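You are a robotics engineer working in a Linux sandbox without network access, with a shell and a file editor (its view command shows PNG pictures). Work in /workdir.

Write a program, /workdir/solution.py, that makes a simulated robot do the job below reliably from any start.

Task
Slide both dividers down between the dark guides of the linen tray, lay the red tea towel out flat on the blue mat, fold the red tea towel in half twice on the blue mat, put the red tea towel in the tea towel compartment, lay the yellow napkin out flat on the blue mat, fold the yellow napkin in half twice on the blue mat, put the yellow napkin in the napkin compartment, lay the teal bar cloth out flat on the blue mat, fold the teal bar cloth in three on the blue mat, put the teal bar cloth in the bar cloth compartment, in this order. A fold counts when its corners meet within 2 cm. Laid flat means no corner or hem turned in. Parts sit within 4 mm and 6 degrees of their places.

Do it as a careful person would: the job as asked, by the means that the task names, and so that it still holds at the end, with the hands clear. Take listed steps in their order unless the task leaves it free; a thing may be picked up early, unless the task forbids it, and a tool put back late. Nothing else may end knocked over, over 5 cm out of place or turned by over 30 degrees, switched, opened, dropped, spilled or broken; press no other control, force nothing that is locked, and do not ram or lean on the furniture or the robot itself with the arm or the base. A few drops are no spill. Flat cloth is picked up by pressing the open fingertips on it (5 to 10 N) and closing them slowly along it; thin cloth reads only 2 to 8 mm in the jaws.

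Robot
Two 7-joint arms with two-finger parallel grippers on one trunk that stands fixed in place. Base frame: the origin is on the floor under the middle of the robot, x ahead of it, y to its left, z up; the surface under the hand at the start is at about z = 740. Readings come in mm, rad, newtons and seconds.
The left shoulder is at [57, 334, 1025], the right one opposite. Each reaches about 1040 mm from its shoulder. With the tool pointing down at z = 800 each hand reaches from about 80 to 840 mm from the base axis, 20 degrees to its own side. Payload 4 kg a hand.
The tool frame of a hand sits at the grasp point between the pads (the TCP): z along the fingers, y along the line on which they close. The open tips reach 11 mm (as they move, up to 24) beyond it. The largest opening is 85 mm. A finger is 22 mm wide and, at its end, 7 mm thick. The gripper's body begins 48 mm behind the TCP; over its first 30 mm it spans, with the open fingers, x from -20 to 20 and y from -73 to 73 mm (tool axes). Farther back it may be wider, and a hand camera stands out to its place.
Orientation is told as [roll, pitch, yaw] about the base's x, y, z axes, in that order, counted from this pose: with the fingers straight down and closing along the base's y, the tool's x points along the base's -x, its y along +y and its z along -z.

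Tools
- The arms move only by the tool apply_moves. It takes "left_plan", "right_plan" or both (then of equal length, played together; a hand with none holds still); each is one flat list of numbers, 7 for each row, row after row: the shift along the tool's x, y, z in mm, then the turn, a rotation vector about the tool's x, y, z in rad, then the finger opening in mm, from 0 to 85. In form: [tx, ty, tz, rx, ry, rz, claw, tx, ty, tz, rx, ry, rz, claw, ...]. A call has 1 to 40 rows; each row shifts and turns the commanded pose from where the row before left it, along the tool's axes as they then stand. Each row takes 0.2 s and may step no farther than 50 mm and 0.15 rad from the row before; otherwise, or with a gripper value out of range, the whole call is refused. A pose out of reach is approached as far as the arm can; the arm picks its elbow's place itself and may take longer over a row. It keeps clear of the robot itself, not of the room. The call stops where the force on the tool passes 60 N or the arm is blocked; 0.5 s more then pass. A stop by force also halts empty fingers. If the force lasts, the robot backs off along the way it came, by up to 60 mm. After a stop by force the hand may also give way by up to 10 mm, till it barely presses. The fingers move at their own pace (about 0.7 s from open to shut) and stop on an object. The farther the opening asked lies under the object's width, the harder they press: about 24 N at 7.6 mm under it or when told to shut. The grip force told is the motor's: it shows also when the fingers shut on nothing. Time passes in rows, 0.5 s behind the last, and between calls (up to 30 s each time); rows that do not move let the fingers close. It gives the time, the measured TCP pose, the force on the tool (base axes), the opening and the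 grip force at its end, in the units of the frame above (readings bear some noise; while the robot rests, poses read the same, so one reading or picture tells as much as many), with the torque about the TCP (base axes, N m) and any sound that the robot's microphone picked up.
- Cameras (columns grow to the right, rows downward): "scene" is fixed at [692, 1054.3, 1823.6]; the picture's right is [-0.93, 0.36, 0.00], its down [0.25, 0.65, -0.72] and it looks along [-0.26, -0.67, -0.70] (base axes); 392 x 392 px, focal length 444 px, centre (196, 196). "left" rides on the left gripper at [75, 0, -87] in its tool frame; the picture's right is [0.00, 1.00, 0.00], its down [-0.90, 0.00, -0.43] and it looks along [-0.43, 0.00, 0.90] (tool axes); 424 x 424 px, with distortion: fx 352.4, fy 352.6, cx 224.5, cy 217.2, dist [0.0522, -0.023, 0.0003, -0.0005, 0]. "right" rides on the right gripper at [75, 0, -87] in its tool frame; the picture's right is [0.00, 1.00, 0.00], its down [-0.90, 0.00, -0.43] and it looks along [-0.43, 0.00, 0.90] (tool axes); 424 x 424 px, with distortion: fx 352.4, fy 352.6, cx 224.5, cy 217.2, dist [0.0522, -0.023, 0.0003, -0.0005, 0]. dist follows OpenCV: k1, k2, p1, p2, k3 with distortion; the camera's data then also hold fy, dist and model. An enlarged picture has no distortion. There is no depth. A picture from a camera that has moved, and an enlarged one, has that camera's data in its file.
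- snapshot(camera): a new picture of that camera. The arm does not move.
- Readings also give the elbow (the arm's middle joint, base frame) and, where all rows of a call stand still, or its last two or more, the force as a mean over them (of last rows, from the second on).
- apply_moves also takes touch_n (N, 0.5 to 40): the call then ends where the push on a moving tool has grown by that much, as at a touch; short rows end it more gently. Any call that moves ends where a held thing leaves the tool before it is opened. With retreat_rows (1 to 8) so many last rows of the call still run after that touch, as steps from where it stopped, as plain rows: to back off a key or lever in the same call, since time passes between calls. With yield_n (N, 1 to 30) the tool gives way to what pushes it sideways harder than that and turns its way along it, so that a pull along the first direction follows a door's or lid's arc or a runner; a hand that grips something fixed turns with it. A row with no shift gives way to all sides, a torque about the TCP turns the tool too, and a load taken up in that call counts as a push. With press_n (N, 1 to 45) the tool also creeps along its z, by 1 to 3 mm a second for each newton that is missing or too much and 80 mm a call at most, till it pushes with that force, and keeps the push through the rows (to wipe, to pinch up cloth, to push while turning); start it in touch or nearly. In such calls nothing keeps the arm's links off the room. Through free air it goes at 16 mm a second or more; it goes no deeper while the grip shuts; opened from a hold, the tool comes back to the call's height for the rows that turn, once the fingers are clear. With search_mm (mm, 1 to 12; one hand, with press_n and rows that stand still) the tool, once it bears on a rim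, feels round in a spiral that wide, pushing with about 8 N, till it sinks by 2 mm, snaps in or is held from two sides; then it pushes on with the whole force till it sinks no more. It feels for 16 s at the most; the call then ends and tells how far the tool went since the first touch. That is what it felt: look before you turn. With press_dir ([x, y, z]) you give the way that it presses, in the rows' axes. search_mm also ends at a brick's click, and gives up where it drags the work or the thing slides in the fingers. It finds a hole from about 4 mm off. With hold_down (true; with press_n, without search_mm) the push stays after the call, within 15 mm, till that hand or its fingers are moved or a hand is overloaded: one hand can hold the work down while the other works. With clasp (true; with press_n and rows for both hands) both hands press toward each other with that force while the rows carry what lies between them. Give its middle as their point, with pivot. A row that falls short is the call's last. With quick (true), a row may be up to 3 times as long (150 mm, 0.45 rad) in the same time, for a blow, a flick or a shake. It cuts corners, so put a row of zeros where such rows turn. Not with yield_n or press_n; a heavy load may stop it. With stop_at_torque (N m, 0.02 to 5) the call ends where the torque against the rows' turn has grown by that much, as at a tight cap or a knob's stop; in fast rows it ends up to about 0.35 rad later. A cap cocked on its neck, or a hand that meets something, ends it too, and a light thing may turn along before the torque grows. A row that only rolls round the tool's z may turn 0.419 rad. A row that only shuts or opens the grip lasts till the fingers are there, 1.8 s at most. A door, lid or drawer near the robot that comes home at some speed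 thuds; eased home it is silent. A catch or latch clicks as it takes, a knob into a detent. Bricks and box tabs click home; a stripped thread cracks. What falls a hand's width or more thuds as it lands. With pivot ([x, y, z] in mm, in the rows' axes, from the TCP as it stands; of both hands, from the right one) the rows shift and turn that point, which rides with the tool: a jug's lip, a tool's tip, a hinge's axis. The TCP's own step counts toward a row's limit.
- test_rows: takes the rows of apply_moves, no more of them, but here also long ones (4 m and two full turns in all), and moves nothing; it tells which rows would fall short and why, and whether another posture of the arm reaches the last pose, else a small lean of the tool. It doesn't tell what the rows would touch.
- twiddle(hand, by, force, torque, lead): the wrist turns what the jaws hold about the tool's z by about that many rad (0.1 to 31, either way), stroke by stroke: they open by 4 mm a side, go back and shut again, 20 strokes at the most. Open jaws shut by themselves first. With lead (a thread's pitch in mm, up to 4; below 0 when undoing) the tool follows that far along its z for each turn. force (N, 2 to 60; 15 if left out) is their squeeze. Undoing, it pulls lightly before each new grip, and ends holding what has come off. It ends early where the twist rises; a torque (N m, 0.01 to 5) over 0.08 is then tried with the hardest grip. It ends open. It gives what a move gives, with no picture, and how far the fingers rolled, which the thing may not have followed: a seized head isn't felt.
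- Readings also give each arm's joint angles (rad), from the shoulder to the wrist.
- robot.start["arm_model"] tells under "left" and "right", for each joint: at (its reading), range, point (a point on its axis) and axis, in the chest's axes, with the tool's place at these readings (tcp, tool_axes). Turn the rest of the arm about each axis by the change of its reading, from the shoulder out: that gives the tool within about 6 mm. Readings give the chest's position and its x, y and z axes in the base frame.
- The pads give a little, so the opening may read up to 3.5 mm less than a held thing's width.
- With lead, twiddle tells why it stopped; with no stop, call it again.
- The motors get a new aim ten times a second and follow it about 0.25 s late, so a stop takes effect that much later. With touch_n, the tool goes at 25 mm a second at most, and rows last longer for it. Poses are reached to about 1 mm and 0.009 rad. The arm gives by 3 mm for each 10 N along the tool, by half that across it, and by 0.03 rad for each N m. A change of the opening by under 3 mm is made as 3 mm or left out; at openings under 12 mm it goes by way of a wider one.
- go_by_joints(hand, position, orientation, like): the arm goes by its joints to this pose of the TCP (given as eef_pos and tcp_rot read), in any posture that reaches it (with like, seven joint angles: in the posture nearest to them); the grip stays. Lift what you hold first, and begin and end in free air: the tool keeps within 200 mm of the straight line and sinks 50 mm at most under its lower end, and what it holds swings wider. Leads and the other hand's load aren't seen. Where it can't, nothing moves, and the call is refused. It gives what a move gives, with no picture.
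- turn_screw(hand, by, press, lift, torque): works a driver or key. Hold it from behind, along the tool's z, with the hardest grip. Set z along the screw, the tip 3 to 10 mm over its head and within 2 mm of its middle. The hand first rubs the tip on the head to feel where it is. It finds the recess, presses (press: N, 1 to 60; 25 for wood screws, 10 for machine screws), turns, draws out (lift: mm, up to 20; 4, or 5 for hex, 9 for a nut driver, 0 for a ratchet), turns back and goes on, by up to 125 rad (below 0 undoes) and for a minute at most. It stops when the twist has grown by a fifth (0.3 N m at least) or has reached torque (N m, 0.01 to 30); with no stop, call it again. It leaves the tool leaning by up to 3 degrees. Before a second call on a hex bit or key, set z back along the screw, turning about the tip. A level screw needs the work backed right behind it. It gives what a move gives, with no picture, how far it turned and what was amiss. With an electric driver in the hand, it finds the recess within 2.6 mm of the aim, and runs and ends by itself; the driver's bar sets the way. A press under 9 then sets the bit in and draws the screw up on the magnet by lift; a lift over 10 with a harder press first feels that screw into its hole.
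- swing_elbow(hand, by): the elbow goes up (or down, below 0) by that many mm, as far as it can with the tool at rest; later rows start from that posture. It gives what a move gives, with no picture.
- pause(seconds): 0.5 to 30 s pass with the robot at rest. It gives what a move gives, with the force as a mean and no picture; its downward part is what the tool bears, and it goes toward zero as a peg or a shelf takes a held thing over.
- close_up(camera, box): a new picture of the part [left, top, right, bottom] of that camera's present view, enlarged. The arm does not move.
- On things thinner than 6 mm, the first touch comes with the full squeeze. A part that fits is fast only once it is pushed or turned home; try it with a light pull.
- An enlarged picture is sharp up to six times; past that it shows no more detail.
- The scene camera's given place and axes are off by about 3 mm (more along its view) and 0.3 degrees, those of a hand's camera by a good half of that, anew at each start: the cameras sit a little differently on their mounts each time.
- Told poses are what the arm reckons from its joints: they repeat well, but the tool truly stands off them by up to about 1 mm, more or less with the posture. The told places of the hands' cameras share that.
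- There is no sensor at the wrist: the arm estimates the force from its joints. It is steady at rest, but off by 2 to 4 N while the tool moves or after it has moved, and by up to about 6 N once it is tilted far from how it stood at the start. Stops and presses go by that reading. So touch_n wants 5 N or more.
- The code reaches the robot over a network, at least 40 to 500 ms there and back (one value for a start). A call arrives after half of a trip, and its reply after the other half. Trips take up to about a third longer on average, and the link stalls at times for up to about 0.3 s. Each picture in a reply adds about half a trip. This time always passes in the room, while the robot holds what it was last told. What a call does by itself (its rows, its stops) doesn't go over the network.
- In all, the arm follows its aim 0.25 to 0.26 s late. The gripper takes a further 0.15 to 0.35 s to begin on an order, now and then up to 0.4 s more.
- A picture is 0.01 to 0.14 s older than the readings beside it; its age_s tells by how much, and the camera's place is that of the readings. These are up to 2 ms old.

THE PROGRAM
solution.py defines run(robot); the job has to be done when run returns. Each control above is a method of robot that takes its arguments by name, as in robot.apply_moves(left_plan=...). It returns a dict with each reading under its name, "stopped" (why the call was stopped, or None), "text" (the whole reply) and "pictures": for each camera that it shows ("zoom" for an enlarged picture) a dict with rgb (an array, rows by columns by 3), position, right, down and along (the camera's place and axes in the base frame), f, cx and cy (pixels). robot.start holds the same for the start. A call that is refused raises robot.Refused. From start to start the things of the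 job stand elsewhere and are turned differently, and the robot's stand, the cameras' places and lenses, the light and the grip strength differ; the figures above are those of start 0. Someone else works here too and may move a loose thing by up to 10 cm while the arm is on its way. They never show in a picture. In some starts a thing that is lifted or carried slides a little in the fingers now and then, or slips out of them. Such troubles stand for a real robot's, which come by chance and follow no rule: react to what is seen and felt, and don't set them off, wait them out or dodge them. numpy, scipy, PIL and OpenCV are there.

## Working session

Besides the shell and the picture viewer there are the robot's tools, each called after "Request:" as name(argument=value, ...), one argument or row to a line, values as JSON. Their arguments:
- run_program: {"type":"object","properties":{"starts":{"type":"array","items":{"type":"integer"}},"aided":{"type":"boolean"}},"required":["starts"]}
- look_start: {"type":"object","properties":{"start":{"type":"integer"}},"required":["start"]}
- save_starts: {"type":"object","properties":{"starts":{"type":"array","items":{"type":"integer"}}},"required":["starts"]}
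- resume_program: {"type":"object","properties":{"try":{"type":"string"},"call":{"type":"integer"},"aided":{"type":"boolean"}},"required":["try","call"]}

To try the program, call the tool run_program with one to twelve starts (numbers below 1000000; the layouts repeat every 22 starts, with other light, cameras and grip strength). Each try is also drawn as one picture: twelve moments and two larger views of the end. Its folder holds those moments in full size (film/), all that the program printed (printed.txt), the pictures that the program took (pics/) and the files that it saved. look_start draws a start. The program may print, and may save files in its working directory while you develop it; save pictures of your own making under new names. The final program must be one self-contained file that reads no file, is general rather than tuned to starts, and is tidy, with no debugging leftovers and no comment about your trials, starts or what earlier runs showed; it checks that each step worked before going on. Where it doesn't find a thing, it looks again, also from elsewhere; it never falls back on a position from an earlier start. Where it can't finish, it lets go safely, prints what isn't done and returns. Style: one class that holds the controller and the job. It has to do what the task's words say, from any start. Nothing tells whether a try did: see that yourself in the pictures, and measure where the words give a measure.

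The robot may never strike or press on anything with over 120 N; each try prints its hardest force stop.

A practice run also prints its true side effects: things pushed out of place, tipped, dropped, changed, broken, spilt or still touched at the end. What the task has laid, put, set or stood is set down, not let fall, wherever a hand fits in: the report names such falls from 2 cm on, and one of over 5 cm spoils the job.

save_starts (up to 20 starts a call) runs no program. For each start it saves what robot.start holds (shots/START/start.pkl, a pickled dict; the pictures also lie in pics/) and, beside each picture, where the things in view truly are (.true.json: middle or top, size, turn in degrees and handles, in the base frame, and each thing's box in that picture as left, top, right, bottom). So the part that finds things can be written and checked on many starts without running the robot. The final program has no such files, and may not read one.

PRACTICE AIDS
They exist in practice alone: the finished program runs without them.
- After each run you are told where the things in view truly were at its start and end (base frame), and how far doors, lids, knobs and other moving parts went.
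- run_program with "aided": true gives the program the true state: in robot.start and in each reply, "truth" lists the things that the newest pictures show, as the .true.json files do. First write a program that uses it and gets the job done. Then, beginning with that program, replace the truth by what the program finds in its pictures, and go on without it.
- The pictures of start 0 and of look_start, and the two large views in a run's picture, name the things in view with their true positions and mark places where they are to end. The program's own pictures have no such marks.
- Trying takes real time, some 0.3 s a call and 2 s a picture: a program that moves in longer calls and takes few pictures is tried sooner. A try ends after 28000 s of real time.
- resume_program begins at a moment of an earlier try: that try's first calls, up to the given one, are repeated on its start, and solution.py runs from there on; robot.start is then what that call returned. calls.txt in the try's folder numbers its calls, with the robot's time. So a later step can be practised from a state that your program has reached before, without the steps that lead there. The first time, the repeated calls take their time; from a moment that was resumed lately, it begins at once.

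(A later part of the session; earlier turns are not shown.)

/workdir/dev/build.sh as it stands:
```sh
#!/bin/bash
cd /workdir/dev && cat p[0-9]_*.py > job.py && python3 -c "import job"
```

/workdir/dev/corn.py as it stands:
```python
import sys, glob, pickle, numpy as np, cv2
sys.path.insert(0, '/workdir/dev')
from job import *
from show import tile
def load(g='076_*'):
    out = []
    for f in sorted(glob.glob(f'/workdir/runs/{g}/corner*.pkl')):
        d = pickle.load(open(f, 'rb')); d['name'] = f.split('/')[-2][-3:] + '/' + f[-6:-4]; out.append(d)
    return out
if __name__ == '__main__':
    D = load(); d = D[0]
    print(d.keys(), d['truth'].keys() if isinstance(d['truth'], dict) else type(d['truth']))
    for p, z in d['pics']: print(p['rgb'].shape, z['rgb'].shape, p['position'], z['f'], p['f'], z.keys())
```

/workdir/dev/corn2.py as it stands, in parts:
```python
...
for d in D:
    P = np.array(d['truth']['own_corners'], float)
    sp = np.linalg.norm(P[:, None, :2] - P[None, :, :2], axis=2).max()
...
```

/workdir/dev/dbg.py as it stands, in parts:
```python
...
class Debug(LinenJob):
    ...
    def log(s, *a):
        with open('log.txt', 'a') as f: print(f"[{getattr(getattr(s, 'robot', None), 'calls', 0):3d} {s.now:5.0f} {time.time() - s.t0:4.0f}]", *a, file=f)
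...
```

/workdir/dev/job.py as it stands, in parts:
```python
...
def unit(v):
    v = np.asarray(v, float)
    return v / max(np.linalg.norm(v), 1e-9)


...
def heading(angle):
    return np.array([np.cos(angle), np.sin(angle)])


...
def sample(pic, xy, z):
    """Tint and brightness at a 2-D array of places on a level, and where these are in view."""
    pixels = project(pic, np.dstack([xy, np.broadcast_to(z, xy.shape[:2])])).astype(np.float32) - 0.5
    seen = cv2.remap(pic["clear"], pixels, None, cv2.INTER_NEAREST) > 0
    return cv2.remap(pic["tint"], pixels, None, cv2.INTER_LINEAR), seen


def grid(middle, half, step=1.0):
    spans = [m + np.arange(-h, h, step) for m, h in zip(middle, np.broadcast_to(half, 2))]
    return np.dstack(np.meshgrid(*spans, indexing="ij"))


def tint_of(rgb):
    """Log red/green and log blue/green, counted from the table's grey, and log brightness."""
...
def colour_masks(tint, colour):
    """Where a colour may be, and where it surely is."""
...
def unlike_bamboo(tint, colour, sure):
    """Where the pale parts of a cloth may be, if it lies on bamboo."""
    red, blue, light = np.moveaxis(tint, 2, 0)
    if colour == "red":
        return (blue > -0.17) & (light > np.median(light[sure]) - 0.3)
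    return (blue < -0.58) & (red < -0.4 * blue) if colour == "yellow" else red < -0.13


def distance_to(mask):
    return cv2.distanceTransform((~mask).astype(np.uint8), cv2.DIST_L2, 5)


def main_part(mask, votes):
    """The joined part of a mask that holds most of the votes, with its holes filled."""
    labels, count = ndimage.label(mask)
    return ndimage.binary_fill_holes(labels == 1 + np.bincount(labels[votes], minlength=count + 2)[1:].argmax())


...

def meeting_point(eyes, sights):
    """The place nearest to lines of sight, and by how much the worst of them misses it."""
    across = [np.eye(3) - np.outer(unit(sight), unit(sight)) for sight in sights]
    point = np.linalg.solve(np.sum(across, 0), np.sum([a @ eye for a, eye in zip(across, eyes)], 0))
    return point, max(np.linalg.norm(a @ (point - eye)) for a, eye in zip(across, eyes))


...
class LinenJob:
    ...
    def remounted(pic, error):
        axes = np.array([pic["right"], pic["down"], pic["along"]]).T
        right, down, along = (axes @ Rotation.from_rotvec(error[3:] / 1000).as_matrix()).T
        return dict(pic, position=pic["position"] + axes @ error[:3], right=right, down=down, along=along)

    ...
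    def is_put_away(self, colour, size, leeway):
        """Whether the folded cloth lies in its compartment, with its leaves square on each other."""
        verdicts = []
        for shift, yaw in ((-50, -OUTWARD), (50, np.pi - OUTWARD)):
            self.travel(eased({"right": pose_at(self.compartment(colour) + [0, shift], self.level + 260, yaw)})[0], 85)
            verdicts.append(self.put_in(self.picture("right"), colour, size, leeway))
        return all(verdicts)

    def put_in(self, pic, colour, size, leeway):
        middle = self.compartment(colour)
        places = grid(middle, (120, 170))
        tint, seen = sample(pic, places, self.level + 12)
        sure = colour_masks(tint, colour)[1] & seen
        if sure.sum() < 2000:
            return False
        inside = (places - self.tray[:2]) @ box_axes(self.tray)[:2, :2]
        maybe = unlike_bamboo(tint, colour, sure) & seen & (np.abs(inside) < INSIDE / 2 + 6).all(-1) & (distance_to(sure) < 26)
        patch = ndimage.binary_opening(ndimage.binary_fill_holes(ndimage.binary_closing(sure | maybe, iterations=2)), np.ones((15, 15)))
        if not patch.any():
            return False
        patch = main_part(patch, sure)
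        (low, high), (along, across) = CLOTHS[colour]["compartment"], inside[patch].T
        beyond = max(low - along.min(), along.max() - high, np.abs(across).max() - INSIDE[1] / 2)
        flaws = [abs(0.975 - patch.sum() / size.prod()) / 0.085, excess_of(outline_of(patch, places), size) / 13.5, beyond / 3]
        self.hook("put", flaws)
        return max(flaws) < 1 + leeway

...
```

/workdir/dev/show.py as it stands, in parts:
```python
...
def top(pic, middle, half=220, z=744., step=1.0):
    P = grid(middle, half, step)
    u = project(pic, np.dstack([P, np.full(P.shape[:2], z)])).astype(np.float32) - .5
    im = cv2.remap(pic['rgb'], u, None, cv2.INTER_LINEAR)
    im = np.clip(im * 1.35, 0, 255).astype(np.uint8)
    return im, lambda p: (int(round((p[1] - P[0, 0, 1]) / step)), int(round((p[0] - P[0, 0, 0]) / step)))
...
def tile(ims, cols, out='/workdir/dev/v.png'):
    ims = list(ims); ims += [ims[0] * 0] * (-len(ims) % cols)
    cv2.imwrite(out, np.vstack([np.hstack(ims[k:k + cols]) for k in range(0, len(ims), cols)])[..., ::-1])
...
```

```bash
cd /workdir/dev; cat > corn3.py <<'E'
from corn import *
def disc(n): return cv2.getStructuringElement(cv2.MORPH_ELLIPSE, (n, n))
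def corners_in(pic, tip, axes, colour, z, dbg=None, thin=0.06):
    step = 0.3
    local = grid((22, 22), 42, step)
    tint, seen = sample(pic, tip + local @ axes, z)
    red = tint[..., 0] + tint[..., 2]
    groove = np.zeros_like(red)
    for angle in np.r_[-0.6:0.61:0.2, np.pi / 2 - 0.6:np.pi / 2 + 0.61:0.2]:
        k = np.zeros((13, 13), np.float32)
        cv2.line(k, *[tuple(np.round(6 + w * 6 * heading(angle)).astype(int).tolist()) for w in (1, -1)], 1.0)
        groove = np.maximum(groove, cv2.morphologyEx(cv2.filter2D(red, -1, k / k.sum()), cv2.MORPH_BLACKHAT, disc(9)))
    lines = (groove > thin) | (cv2.morphologyEx(red, cv2.MORPH_BLACKHAT, disc(41)) > 0.38)
    maybe, sure = colour_masks(tint, colour)
    cloth = ndimage.binary_opening((sure | maybe) & seen, disc(5))
    found = []
    for free in (cloth & ~lines, ndimage.binary_fill_holes(ndimage.binary_closing(np.pad(cloth, 8, 'edge'), disc(7)))[8:-8, 8:-8]):
        depth = distance_to(~free) * step
        labels, count = ndimage.label(depth > 1.6)
        for label in range(1, count + 1):
            cell = labels == label
            if not (cell & (depth > 4)).any(): continue
            for way in heading(np.pi / 4 + np.array([0, -0.35, 0.35])).T:
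                near, far = (local[m][np.argmin(local[m] @ way)] for m in (cell, cell & (depth > 4)))
                if np.linalg.norm(near - far) < 6 and near.max() < 52: found.append(near - 1.6)
    if dbg is not None: dbg.update(local=local, lines=lines, cloth=cloth, groove=groove)
    return np.array(found).reshape(-1, 2)
if __name__ == '__main__':
    D = [d for d in load() if d['colour'] in sys.argv[1]]; ims = []; view = int(sys.argv[2])
    for d in D:
        P = np.array(d['truth']['own_corners'], float)
        sp = np.linalg.norm(P[:, None, :2] - P[None, :, :2], axis=2).max()
        if sp > 70: continue
        z = d['pics'][view][1]; pic = LinenJob.remounted(dict(z, tint=tint_of(z['rgb']), clear=np.ones((424, 424), np.uint8)), d['mount']['right'])
        pic['clear'][[0, -1]] = pic['clear'][:, [0, -1]] = 0
        tip = P[:, :2].min(0); dbg = {}
        F = corners_in(pic, tip, np.eye(2), d['colour'], d['level'] + 4, dbg)
        est = np.linalg.norm(F[:, None] - F, axis=2).max() if len(F) else 99
        im, px = __import__('show').top(pic, tip + 22, 42, d['level'] + 4, 0.3)
        im[dbg['lines'] & dbg['cloth']] = (0, 0, 255); im[~dbg['cloth']] //= 2
        for p in P: cv2.circle(im, px(p), 4, (255, 0, 255), 1)
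        for p in F: cv2.circle(im, px(p + tip), 2, (0, 255, 0), -1)
        cv2.putText(im, f"{d['name']} {sp:.0f} est {est:.0f}", (3, 14), 0, .5, (0, 255, 0)); ims.append(im)
        print(d['name'], d['colour'], '%.1f %.1f' % (sp, est), end='; ')
    tile(ims, 6)
E
python3 corn3.py yellow 1; cp v.png v1.png; echo; python3 corn3.py red 1
```

```text
145/01 yellow 15.1 18.9; 145/03 yellow 20.5 17.9; 145/04 yellow 12.2 16.4; 147/01 yellow 15.2 18.4; 147/02 yellow 14.4 11.3; 147/03 yellow 39.3 40.8; 147/04 yellow 41.4 44.9; 147/05 yellow 46.5 51.9; 150/01 yellow 12.0 13.2; 150/02 yellow 45.2 47.6; 152/01 yellow 6.3 10.8; 152/02 yellow 20.0 22.1; 152/03 yellow 22.2 26.7; 152/04 yellow 34.9 38.6; 154/01 yellow 13.2 18.3; 154/02 yellow 20.2 29.6; 154/03 yellow 35.0 45.6; 154/05 yellow 12.0 17.9; 154/06 yellow 20.4 27.6; 155/01 yellow 20.6 20.7; 155/02 yellow 28.2 35.1; 155/03 yellow 29.0 37.5; 155/04 yellow 36.3 42.0; 155/05 yellow 30.9 37.4; 155/06 yellow 37.5 50.0; 155/07 yellow 40.0 43.2; 
146/01 red 10.2 12.1; 146/02 red 7.2 10.3; 146/03 red 5.1 8.9; 146/04 red 17.0 19.5; 146/05 red 21.0 25.6; 146/06 red 31.3 34.8; 149/01 red 6.7 8.0; 149/03 red 33.1 14.3; 149/04 red 64.2 25.8; 151/01 red 14.8 18.3; 151/02 red 16.1 22.4; 151/03 red 16.0 23.2; 151/04 red 16.0 23.7; 151/05 red 19.1 32.9; 153/01 red 9.4 7.1; 153/02 red 14.0 18.5; 153/03 red 18.4 29.5; 153/04 red 42.5 48.7; 
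```

View /workdir/dev/v1.png

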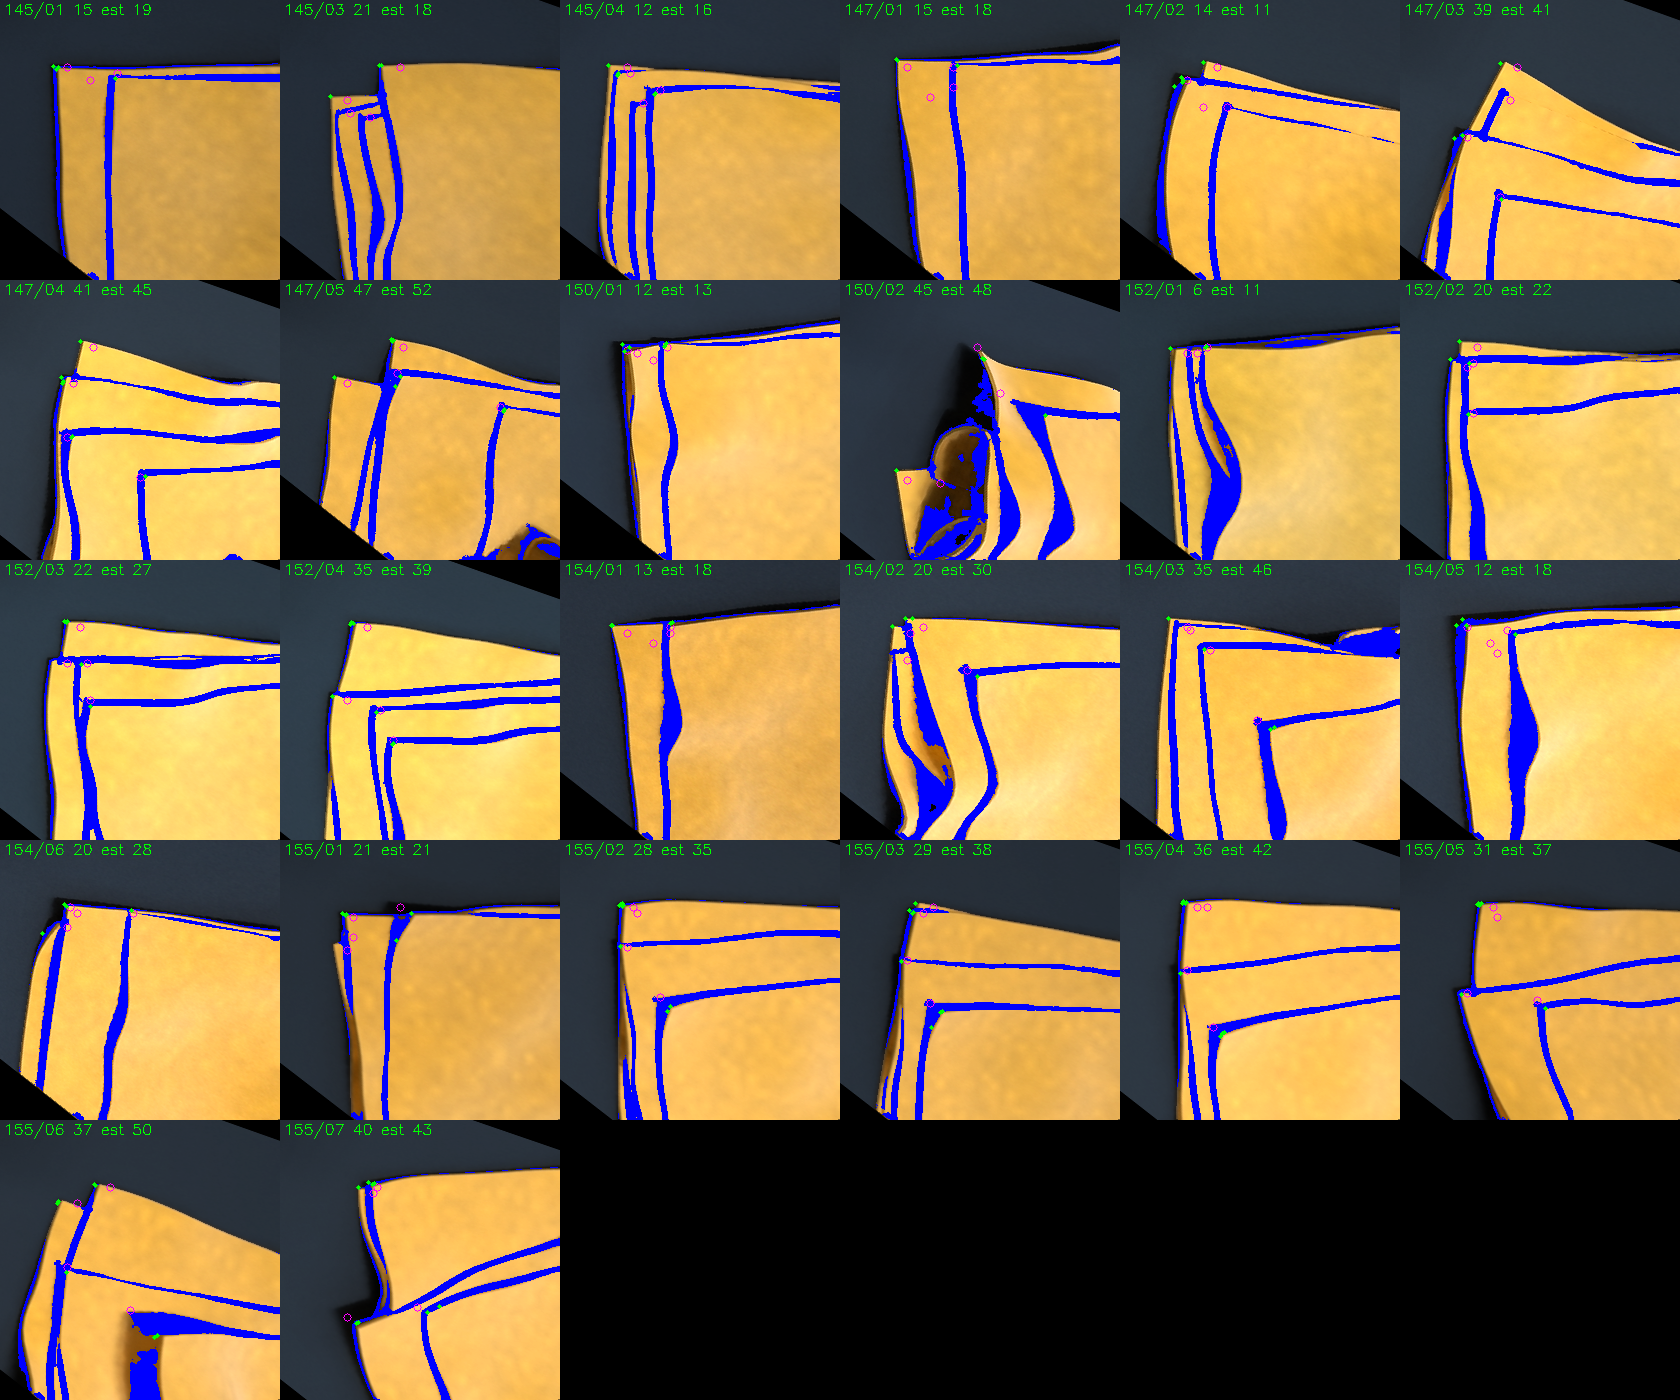

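View /workdir/dev/v.png

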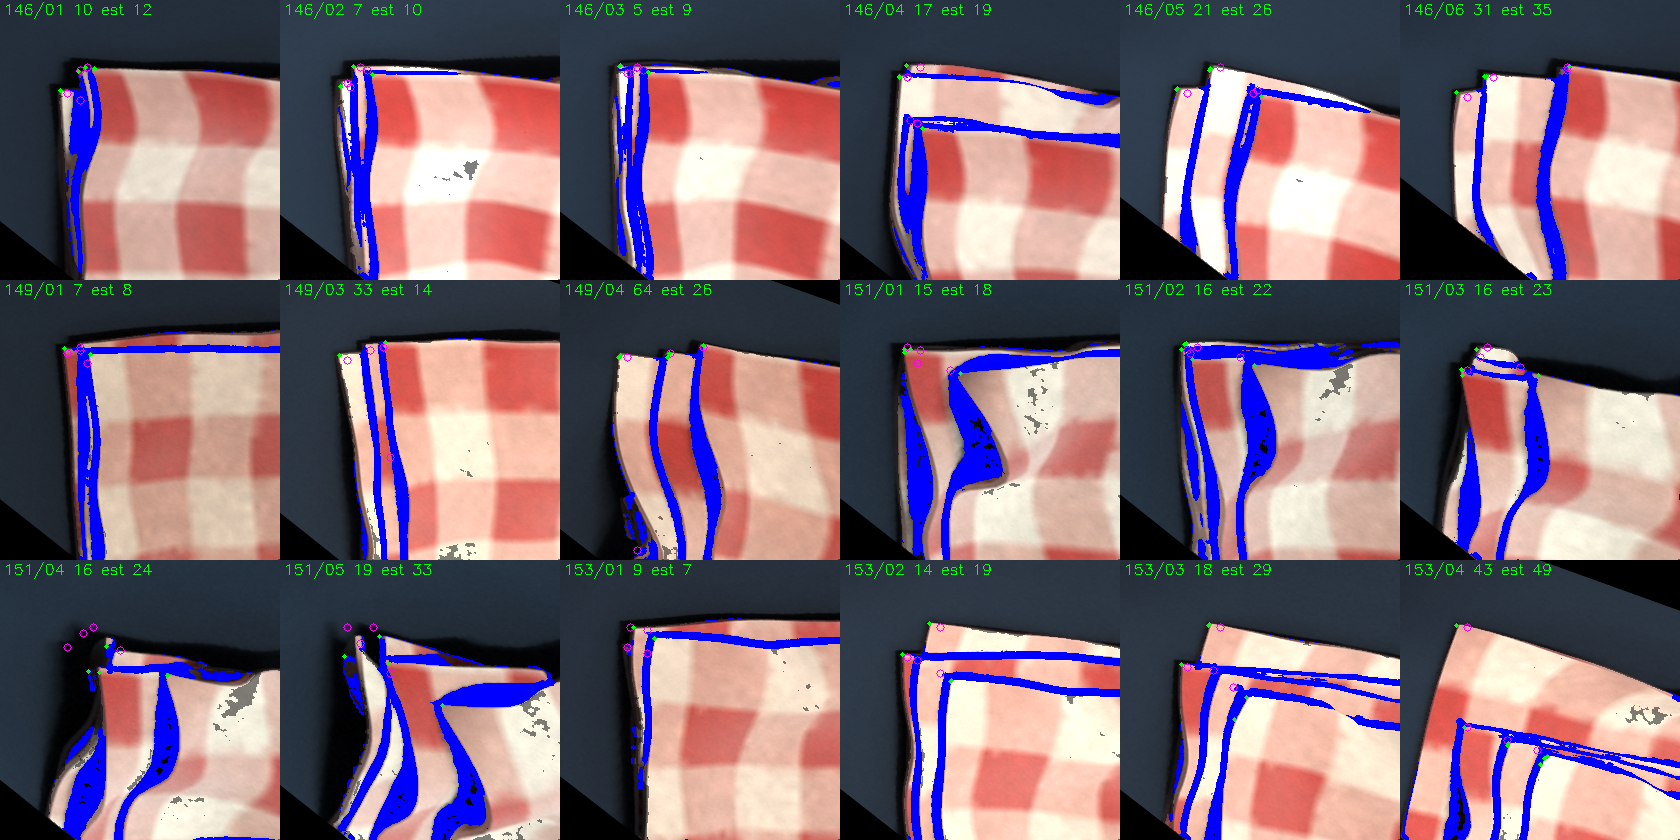

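```bash
cd /workdir; python3 - <<'E'
import re,glob,ast,numpy as np
for f in sorted(glob.glob('runs/07[345]_*/log.txt')):
    n=int(f.split('start')[1].split('/')[0]); seen=set()
    for l in open(f):
        m=re.search(r'RES put (red|yellow) (\[.*?\]) \([\d.]+, ([\d.]+), (\[\[.*\]\])\) spread (\S+)',l)
        if m and m[4] not in seen:
            seen.add(m[4]); P=np.array(ast.literal_eval(m[4]))
            print(f[5:17],m[1],m[2],'top',m[3],'x',P[:,0].min(),P[:,0].max(),'y',P[:,1].min(),P[:,1].max(),'z',P[:,2].max(),m[5])
E
sed -n '/def truth_setup/,/^def /p' dev/dbg.py | head -30; sed -n '1,75p' dev/dbg.py
```

```text
074_start121 yellow [1.02, 0.78, 2.18] top 765.0 x 409 425 y -426 -413 z 753 17.0
074_start123 yellow [0.49, 0.39, -2.35] top 778.0 x 423 428 y -523 -496 z 777 27.0
074_start124 red [0.88, 0.98, -3.19] top 765.0 x 615 623 y -603 -590 z 755 15.0
074_start127 yellow [0.35, 1.16, 0.66] top 772.0 x 403 421 y -516 -496 z 753 21.0
074_start131 yellow [0.70, 1.16, 2.50] top 770.0 x 409 430 y -426 -417 z 754 23.0
074_start131 yellow [0.61, 0.17, -4.90] top 767.0 x 423 430 y -427 -414 z 755 15.0
075_start132 red [0.38, 1.01, -1.16] top 772.0 x 605 626 y -495 -482 z 757 21.0
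075_start133 yellow [0.65, 0.27, -6.17] top 784.0 x 478 494 y -485 -471 z 753 17.0
075_start135 yellow [0.15, 0.17, -3.83] top 766.0 x 414 431 y -516 -497 z 753 21.0
075_start137 yellow [0.03, 0.66, -4.17] top 777.0 x 428 441 y -537 -517 z 751 22.0
075_start138 red [0.45, 0.71, -3.54] top 775.0 x 608 623 y -303 -286 z 754 22.0
075_start139 yellow [0.11, 0.52, -2.28] top 785.0 x 475 480 y -467 -433 z 754 34.0
075_start140 red [0.74, 1.19, -0.50] top 776.0 x 596 596 y -535 -524 z 759 11.0
075_start141 yellow [0.90, 0.78, -4.66] top 773.0 x 421 444 y -431 -417 z 752 27.0
def truth_setup(c, robot):
    def rect(t): return cv2.boxPoints((tuple(t['centre'][:2]), tuple(t['size'][:2]), t['yaw']))
    T = {t['name']: t for t in robot.start['truth']}
    c.obstacles = [rect(T[k]) for k in ('divider rest',) if k in T] + [rect(t) for t in robot.start['truth'] if t['name'] == 'bamboo divider']
    for h in HANDS: c.take_posture(h)
    c.find_mat(); c.tray = c.tray_as_shown = np.r_[c.mat + [85, -420], 764, 0, 0, 0]; save_state(c)
def final(c, colour):
"""Logging wrapper around the job class (development only)."""
import os, time, pickle, traceback, functools
import numpy as np
import job
from job import *
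np.set_printoptions(precision=2, suppress=True, linewidth=200)
def short(v):
        if 'outline' in v: return f"<shape area {v['area']} whole {v['whole']} mid {np.round(v['middle'])}>"
        if 'rgb' in v: return '<pic>'
        return '{' + ', '.join(f'{k}: {short(x)}' for k, x in v.items()) + '}'
    if isinstance(v, (list, tuple)): return '[' + ', '.join(short(x) for x in v[:8]) + ']'
    if isinstance(v, (float, np.floating)): return f'{v:.2f}'
    return str(v)
class Spy:
    def __init__(s, robot, owner): s._r = robot; s._o = owner; s.start = robot.start; s.Refused = robot.Refused; s.calls = 0
    def __getattr__(s, name):
        f = getattr(s._r, name)
        def call(**kw):
            s.calls += 1
            if 'open_in_air' in s._o.stack and 'lay_out' not in s._o.stack and time.time() - s._o.t0 > s._o.limit: raise TimeUp
            try: r = f(**kw)
            except s.Refused as e:
                s._o.log('REFUSED', name, e); raise
            if r.get('pictures') and r.get('truth'): s._o.truth = r['truth']
            if name not in ('snapshot', 'close_up'):
                notes = [l[:170] for l in r['text'].split('\n') if not l.startswith(('left_', 'right_', 'time_s', 'chest', 'every row')) and 'joints allow' not in l]
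                n = max([len(kw.get(h + '_plan', [])) // 7 for h in HANDS])
                hs = [h for h in HANDS if h + '_plan' in kw or kw.get('hand') == h]
                st = [f"{h[0]}{np.round(r[h + '_eef_pos']).astype(int)} w{r[h + '_gripper_width']} F{np.round(r[h + '_force'], 1)} j{np.round(r[h + '_joint angles'], 1)}" for h in hs if h + '_eef_pos' in r]
                if 'press_n' in kw or 'touch_n' in kw: st += [f"M{np.round(r[h + '_moment'], 2)} R{np.round(np.array(r[h + '_tcp_rot'][:2]) * 1000)} G{r[h + '_grasp_force']}" for h in hs]
                if 'time_s' in r: s._o.now = r['time_s']
                s._o.log('    .', name[:5], n, {k: v for k, v in kw.items() if k in ('touch_n', 'press_n', 'quick', 'yield_n', 'search_mm')} or '', *st, *notes)
            return r
        return call
TRACE = "choose_corner take_tip do_cloth is_put_away hang_up take_corner hand_over trace_hem lay_out open_in_air find_cloth scoop lift_in_half fold_end_over fold_in_three carry_strip slide carry find_mat fetch drag_out lay_by_two stretch pinch look_at_mat spread fold fold_over give_up_hold put_away fit_divider tray_at dividers_in take_divider stand_divider turn_on_edge slide_in is_seated tray_has_moved".split()
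class Debug(LinenJob):
    def __init__(s, robot):
        s.limit = 1e9; s.t0 = time.time(); s.now = 0; s.truth = robot.start.get('truth'); s.nshot = 0; s.depth = 0; s.stack = []
        super().__init__(Spy(robot, s))
        for name in dir(LinenJob):
            if name in TRACE: setattr(s, name, s.traced(name, getattr(s, name)))
    def traced(s, name, f):
        def g(*a, **k):
            s.log('>', name, *[short(x[0] if isinstance(x, list) and x and isinstance(x[0], dict) else x) for x in a]); s.stack.append(name)
            try: r = f(*a, **k)
            finally: s.stack.pop()
            if name == 'look_at_mat' and r:
                s.log('  T', s.true(a[0], True))
                with open(f'look{s.nshot:03d}.pkl', 'wb') as fh: pickle.dump(dict(colour=a[0], shape={k: v for k, v in r.items() if k != 'pic'}, truth=s.true(a[0]), level=s.level, mat=s.mat, shots=(s.nshot - 1, s.nshot)), fh)
            if name == 'look_at_mat' and r:
                q, m = quad_of(r['outline']); s.log('  Q', np.round(q).astype(int).tolist(), 'sides', np.round(np.linalg.norm(q - np.roll(q, 1, 0), axis=1)), 'misfit %.1f' % m, 'blunt', np.array([np.linalg.norm(r['outline'] - c, axis=1).min() for c in q]).round(1))
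            elif r is not None: s.log('<', name, short(r))
            return r
        return g
    def true(s, name, brief=False):
        r = [t for t in s.truth or [] if name in t['name']]
        if not r: return None
        return (r[0].get('lies_open'), r[0].get('top_z'), np.array(r[0]['own_corners']).astype(int).tolist()) if brief else r[0]
    def log(s, *a):
        with open('log.txt', 'a') as f: print(f"[{getattr(getattr(s, 'robot', None), 'calls', 0):3d} {s.now:5.0f} {time.time() - s.t0:4.0f}]", *a, file=f)
    def develop(s, pic, camera):
        out = super().develop(pic, camera); s.nshot += 1
        with open(f"shot{s.nshot:03d}_{s.stack[-1] if s.stack else ''}.pkl", 'wb') as f:
            pickle.dump(dict(pic={k: v for k, v in out.items() if k != 'tint'}, truth=s.truth, level=s.level, mat=s.mat, pose={h: s.pose(h) for h in HANDS}), f)
        return out
def start_number(): return int(os.getcwd().split('start')[-1].split('_')[0])
def guarded(c, f):
    try: f()
    except Exception as e:
        c.log('EXC', traceback.format_exc()); print('EXC', repr(e))

def save_state(c):
    with open('state.pkl', 'wb') as f: pickle.dump({k: getattr(c, k) for k in ('mat', 'mat_turn', 'level', 'mount', 'tray', 'obstacles')}, f)
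def load_state(c, run):
```

```bash
cd /workdir/dev; python3 - <<'E'
from show import *
import glob
ims=[]
for f in sorted(glob.glob('/workdir/runs/07[45]_*/shot*is_put_away.pkl'))[::2]:
    d=load(f); T=[t for t in d['truth'] if 'own_corners' in t and t['centre'][1]<d['mat'][1]-280]
    pose=d['pose']['right']
    if not T or min(T,key=lambda t:abs(t['centre'][0]-pose[0]))['name'].startswith('teal'): continue
    im,px=top(d['pic'],np.array([pose[0],d['mat'][1]-420]),(115,160),d['level']+10,1.0)
    for t in T:
        for p in t['own_corners']: cv2.circle(im,px(p),2,(0,255,0),-1)
    cv2.putText(im,f.split('/')[-2],(3,12),0,.45,(0,255,0)); ims.append(im)
tile(ims,5)
E
```

```text
(no output)
```

View /workdir/dev/v.png

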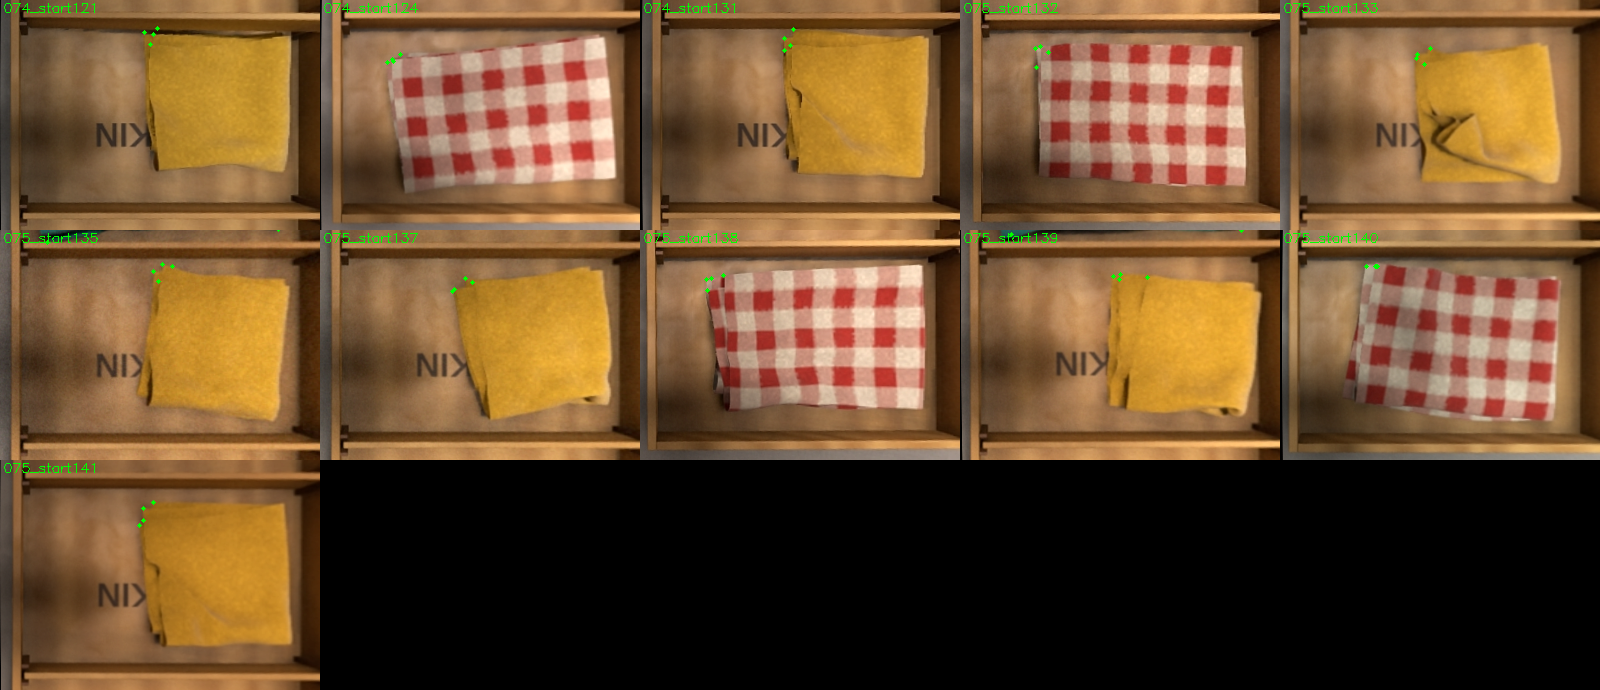

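```bash
cd /workdir/dev; mkdir -p bak076; cp p?_*.py job.py dbg.py bak076/; python3 - <<'E'
import re
s=open('p1_head.py').read()
s=s.replace('''    """Where the pale parts of a cloth may be, if it lies on bamboo."""
    red, blue, light = np.moveaxis(tint, 2, 0)
    if colour == "red":
        return (blue > -0.17) & (light > np.median(light[sure]) - 0.3)''','''    """Where the pale parts of a cloth may be, if it lies on bamboo."""
    red, blue, light = np.moveaxis(tint, 2, 0)
    if colour == "red":
        return (blue > -0.17) & (red > -0.12) & (light > np.median(light[sure]) - 0.3)''')
s=s.replace('''def meeting_point(eyes''','''def disc(width):
    return cv2.getStructuringElement(cv2.MORPH_ELLIPSE, (width, width))


def grooves_in(tint):
    """The dark lines and gaps under the edges of leaves.  The red light hardly shows the towel's checks."""
    light = cv2.GaussianBlur(tint[..., 0] + tint[..., 2], (0, 0), 1.0)
    return np.any([cv2.morphologyEx(light, cv2.MORPH_BLACKHAT, disc(width)) > depth for width, depth in ((9, 0.06), (41, 0.38))], 0)


def square_tips(mask, places):
    """The blunt, not the sliver-like, tips that the parts of a mask point toward the start of the grid."""
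    depth = distance_to(~mask) * np.linalg.norm(places[1, 0] - places[0, 0])
    labels, _ = ndimage.label(depth > 1.6)
    for label, turn in itertools.product(np.unique(labels[depth > 4]), (0, -0.3, 0.3)):
        near, far = (min(places[part], key=heading(np.pi / 4 + turn).dot) for part in (labels == label, (labels == label) & (depth > 4)))
        if np.linalg.norm(near - far) < 6:
            yield near - 1.6


def meeting_point(eyes''')
s=s.replace('''(min(places[part], key=heading(np.pi / 4 + turn).dot) for part in (labels == label, (labels == label) & (depth > 4)))''','''(places[part][np.argmin(places[part] @ heading(np.pi / 4 + turn))] for part in (labels == label, (labels == label) & (depth > 4)))''')
open('p1_head.py','w').write(s)
E
./build.sh; cat > corn4.py <<'E'
from corn import *
def spread_in(pic, colour, tip, axes, z, dbg=None):
    places = grid((22, 22), 42, 0.3)
    tint, seen = sample(pic, tip + places @ axes, z)
    sure = colour_masks(tint, colour)[1] & seen
    if not sure.any(): return np.inf
    cloth = (sure | unlike_bamboo(tint, colour, sure)) & seen
    cloth = cv2.morphologyEx(cv2.morphologyEx(cloth.astype(np.uint8), cv2.MORPH_OPEN, disc(3)), cv2.MORPH_CLOSE, disc(9))
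    cloth, dark = main_part(cloth, sure), grooves_in(tint)
    toward = unit(axes @ (pic["position"][:2] - tip))
    tips = list(square_tips(cloth, places))
    for found in square_tips(cloth & ~dark, places):
        way = found + np.arange(0, 9, 0.3)[:, None] * toward
        shade = ndimage.map_coordinates(dark & cloth, ((way - places[0, 0]) / 0.3).T, order=0)
        shade[:6] = True
        tips.append(way[np.argmin(np.r_[shade[:-1], False])])
    tips = np.array([t for t in tips if t.max() < 50]).reshape(-1, 2)
    if dbg is not None: dbg.update(lines=dark, cloth=cloth, tips=tips)
    return np.linalg.norm(tips[:, None] - tips, axis=2).max() if len(tips) else np.inf
if __name__ == '__main__':
    D = [d for d in load() if d['colour'] in sys.argv[1]]; ims = []; view = int(sys.argv[2]); R = []
    for d in D:
        P = np.array(d['truth']['own_corners'], float)
        sp = np.linalg.norm(P[:, None, :2] - P[None, :, :2], axis=2).max()
        if sp > 70: continue
        z = d['pics'][view][1]; pic = LinenJob.remounted(dict(z, tint=tint_of(z['rgb']), clear=np.ones((424, 424), np.uint8)), d['mount']['right'])
        pic['clear'][[0, -1]] = pic['clear'][:, [0, -1]] = 0
        tip = P[:, :2].min(0); dbg = {}
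        est = spread_in(pic, d['colour'], tip, np.eye(2), d['level'] + 4, dbg)
        im, px = __import__('show').top(pic, tip + 22, 42, d['level'] + 4, 0.3)
        im[dbg['lines'] & dbg['cloth']] = (0, 0, 255); im[~dbg['cloth']] //= 2
        for p in P: cv2.circle(im, px(p), 4, (255, 0, 255), 1)
        for p in dbg['tips']: cv2.circle(im, px(p + tip), 2, (0, 255, 0), -1)
        cv2.putText(im, f"{d['name']} {sp:.0f} est {est:.0f}", (3, 14), 0, .5, (0, 255, 0)); ims.append(im)
        R.append((round(sp, 1), round(est, 1), d['name'] + d['colour'][0]))
    print(*['%s %s %s;' % r for r in sorted(R)]); tile(ims, 6)
E
time python3 corn4.py yellow,red 1
```

```text
5.1 7.9 146/03r; 6.3 8.5 152/01y; 6.7 5.4 149/01r; 7.2 8.4 146/02r; 9.4 4.9 153/01r; 10.2 11.4 146/01r; 12.0 46.4 150/01y; 12.0 53.7 154/05y; 12.2 13.6 145/04y; 13.2 42.3 154/01y; 14.0 18.2 153/02r; 14.4 9.6 147/02y; 14.8 17.4 151/01r; 15.1 18.0 145/01y; 15.2 17.7 147/01y; 16.0 15.6 151/04r; 16.0 22.3 151/03r; 16.1 20.1 151/02r; 17.0 18.3 146/04r; 18.4 27.9 153/03r; 19.1 25.4 151/05r; 20.0 20.3 152/02y; 20.2 34.7 154/02y; 20.4 24.9 154/06y; 20.5 17.6 145/03y; 20.6 16.3 155/01y; 21.0 23.7 146/05r; 22.2 25.3 152/03y; 28.2 31.7 155/02y; 29.0 33.6 155/03y; 30.9 35.7 155/05y; 31.3 33.1 146/06r; 33.1 13.6 149/03r; 34.9 63.5 152/04y; 35.0 40.1 154/03y; 36.3 39.0 155/04y; 37.5 51.8 155/06y; 39.3 40.5 147/03y; 40.0 49.0 155/07y; 41.4 43.8 147/04y; 42.5 47.4 153/04r; 45.2 46.0 150/02y; 46.5 51.5 147/05y; 64.2 26.2 149/04r;
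real	0m4.547s
user	0m4.508s
sys	0m0.240s
```

```bash
cd /workdir/dev; sed -i 's/if sp > 70: continue/if sp > 70 or len(sys.argv) > 3 and d["name"] not in sys.argv[3]: continue/' corn4.py; python3 corn4.py yellow,red 1 150/01,154/05,154/01,153/03,154/02,152/04,151/03,145/03,155/01,154/06,153/02,155/06
```

```text
12.0 46.4 150/01y; 12.0 53.7 154/05y; 13.2 42.3 154/01y; 14.0 18.2 153/02r; 16.0 22.3 151/03r; 18.4 27.9 153/03r; 20.2 34.7 154/02y; 20.4 24.9 154/06y; 20.5 17.6 145/03y; 20.6 16.3 155/01y; 34.9 63.5 152/04y; 37.5 51.8 155/06y;
```

View /workdir/dev/v.png

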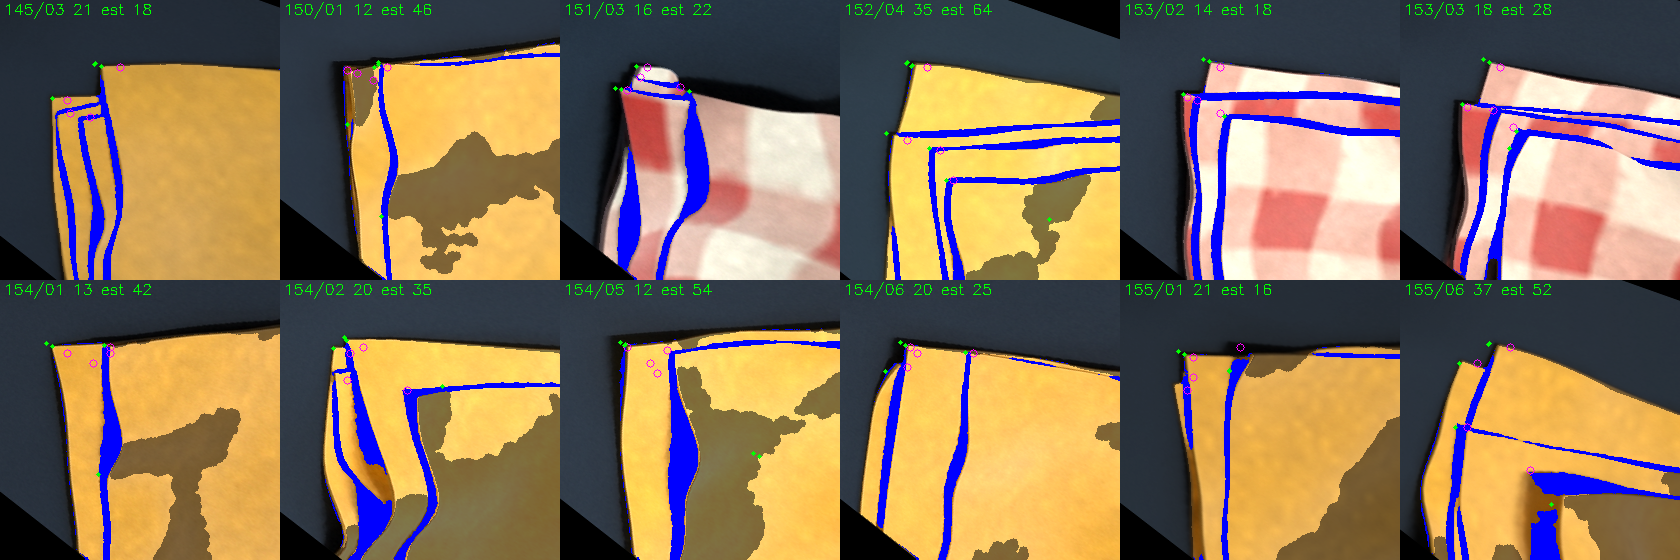

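```bash
cd /workdir/dev; python3 - <<'E'
s=open('p1_head.py').read()
a=s.index('def square_tips'); b=s.index('def meeting_point')
s=s[:a]+'''def leaf_corners(pic, colour, tip, axes, z):
    """The corners that show of a stack of leaves, along the `axes` that lead inward from its tip.

    The grooves under the edges part the cloth into cells.  A corner is the tip of a cell that is no sliver."""
    step = 0.3
    places = grid((22, 22), 42, step)
    tint, seen = sample(pic, tip + places @ axes, z)
    sure = colour_masks(tint, colour)[1] & seen
    if sure.sum() < 2000:
        return []
    patch = main_part(ndimage.binary_opening(seen & (sure | unlike_bamboo(tint, colour, sure)), disc(3)) | ndimage.binary_opening(sure, disc(5)), sure)
    cloth = cv2.fillConvexPoly(np.zeros(seen.shape, np.uint8), cv2.convexHull(cv2.findNonZero(patch.astype(np.uint8))), 1) > 0
    dark = grooves_in(tint) & cloth
    depth = step * distance_to(dark | ~cloth)
    cells, _ = ndimage.label(depth > 1.6)

    def foremost(part, turn=0.0):
        return places[part][np.argmin(places[part] @ heading(np.pi / 4 + turn))]

    corners = [foremost(cloth, turn) + 1 for turn in (-0.3, 0, 0.3)]
    for cell in np.unique(cells[depth > 4]):
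        near = foremost(cells == cell)
        if np.linalg.norm(near - foremost((cells == cell) & (depth > 4))) < 6 and near.max() < 52:
            # A raised corner lies over the near end of the gap under it.
            way = near - 1.6 + np.arange(0, 9, step)[:, None] * unit(axes @ (pic["position"][:2] - tip))
            gap = ndimage.map_coordinates(dark, ((way[6:-1] - places[0, 0]) / step).T, order=0)
            corners.append(way[6 + np.argmin(np.r_[gap, False])])
    return corners


'''+s[b:]
s=s.replace('''    patch = main_part(ndimage.binary_opening(seen & (sure | unlike_bamboo(tint, colour, sure)), disc(3)) | ndimage.binary_opening(sure, disc(5)), sure)
    cloth = cv2.fillConvexPoly(np.zeros(seen.shape, np.uint8), cv2.convexHull(cv2.findNonZero(patch.astype(np.uint8))), 1) > 0
''','''    patch = ndimage.binary_opening(seen & (sure | unlike_bamboo(tint, colour, sure)), disc(5))
    patch &= main_part(ndimage.binary_dilation(patch, disc(13)), sure)
    cloth = cv2.fillConvexPoly(np.zeros(seen.shape, np.uint8), cv2.convexHull(cv2.findNonZero(patch.astype(np.uint8))), 1) > 0
''')
s=s.replace("    if sure.sum() < 2000:\n        return []","    if not ndimage.binary_opening(sure, disc(15)).any():\n        return []")
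open('p1_head.py','w').write(s)
s=open('corn4.py').read()
a=s.index('def spread_in'); b=s.index("if __name__")
s=s[:a]+'''def spread_in(pic, colour, tip, axes, z, dbg):
    tips = np.array(leaf_corners(pic, colour, tip, axes, z)).reshape(-1, 2)
    dbg.update(lines=grooves_in(sample(pic, tip + grid((22, 22), 42, 0.3) @ axes, z)[0]), tips=tips)
    return np.linalg.norm(tips[:, None] - tips, axis=2).max() if len(tips) else np.inf
'''+s[b:].replace("im[dbg['lines'] & dbg['cloth']] = (0, 0, 255); im[~dbg['cloth']] //= 2","im[dbg['lines']] = (0, 0, 255)")
open('corn4.py','w').write(s)
E
./build.sh; python3 corn4.py yellow,red 1; echo; python3 corn4.py yellow,red 0
```

```text
5.1 6.6 146/03r; 6.3 7.9 152/01y; 6.7 4.4 149/01r; 7.2 8.1 146/02r; 9.4 3.3 153/01r; 10.2 11.8 146/01r; 12.0 12.0 150/01y; 12.0 14.9 154/05y; 12.2 11.7 145/04y; 13.2 17.1 154/01y; 14.0 18.3 153/02r; 14.4 9.4 147/02y; 14.8 17.7 151/01r; 15.1 18.0 145/01y; 15.2 17.4 147/01y; 16.0 17.2 151/03r; 16.0 17.7 151/04r; 16.1 19.2 151/02r; 17.0 16.8 146/04r; 18.4 23.8 153/03r; 19.1 29.8 151/05r; 20.0 inf 152/02y; 20.2 23.8 154/02y; 20.4 24.7 154/06y; 20.5 16.8 145/03y; 20.6 19.5 155/01y; 21.0 23.7 146/05r; 22.2 inf 152/03y; 28.2 inf 155/02y; 29.0 inf 155/03y; 30.9 35.7 155/05y; 31.3 32.6 146/06r; 33.1 13.6 149/03r; 34.9 inf 152/04y; 35.0 38.3 154/03y; 36.3 inf 155/04y; 37.5 27.2 155/06y; 39.3 40.5 147/03y; 40.0 inf 155/07y; 41.4 44.1 147/04y; 42.5 47.4 153/04r; 45.2 45.6 150/02y; 46.5 51.3 147/05y; 64.2 26.2 149/04r;

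5.1 5.4 146/03r; 6.3 5.6 152/01y; 6.7 4.9 149/01r; 7.2 6.0 146/02r; 9.4 2.9 153/01r; 10.2 11.1 146/01r; 12.0 12.1 150/01y; 12.0 12.4 154/05y; 12.2 3.4 145/04y; 13.2 14.8 154/01y; 14.0 12.3 153/02r; 14.4 3.7 147/02y; 14.8 17.9 151/01r; 15.1 15.9 145/01y; 15.2 15.9 147/01y; 16.0 5.5 151/04r; 16.0 18.6 151/03r; 16.1 17.7 151/02r; 17.0 6.1 146/04r; 18.4 14.3 153/03r; 19.1 21.5 151/05r; 20.0 3.7 152/02y; 20.2 4.3 154/02y; 20.4 19.6 154/06y; 20.5 17.8 145/03y; 20.6 17.4 155/01y; 21.0 13.3 146/05r; 22.2 3.4 152/03y; 28.2 3.4 155/02y; 29.0 4.4 155/03y; 30.9 3.4 155/05y; 31.3 30.1 146/06r; 33.1 11.8 149/03r; 34.9 3.3 152/04y; 35.0 2.1 154/03y; 36.3 3.6 155/04y; 37.5 0.4 155/06y; 39.3 23.1 147/03y; 40.0 38.6 155/07y; 41.4 9.0 147/04y; 42.5 3.2 153/04r; 45.2 43.8 150/02y; 46.5 21.8 147/05y; 64.2 24.0 149/04r;
```

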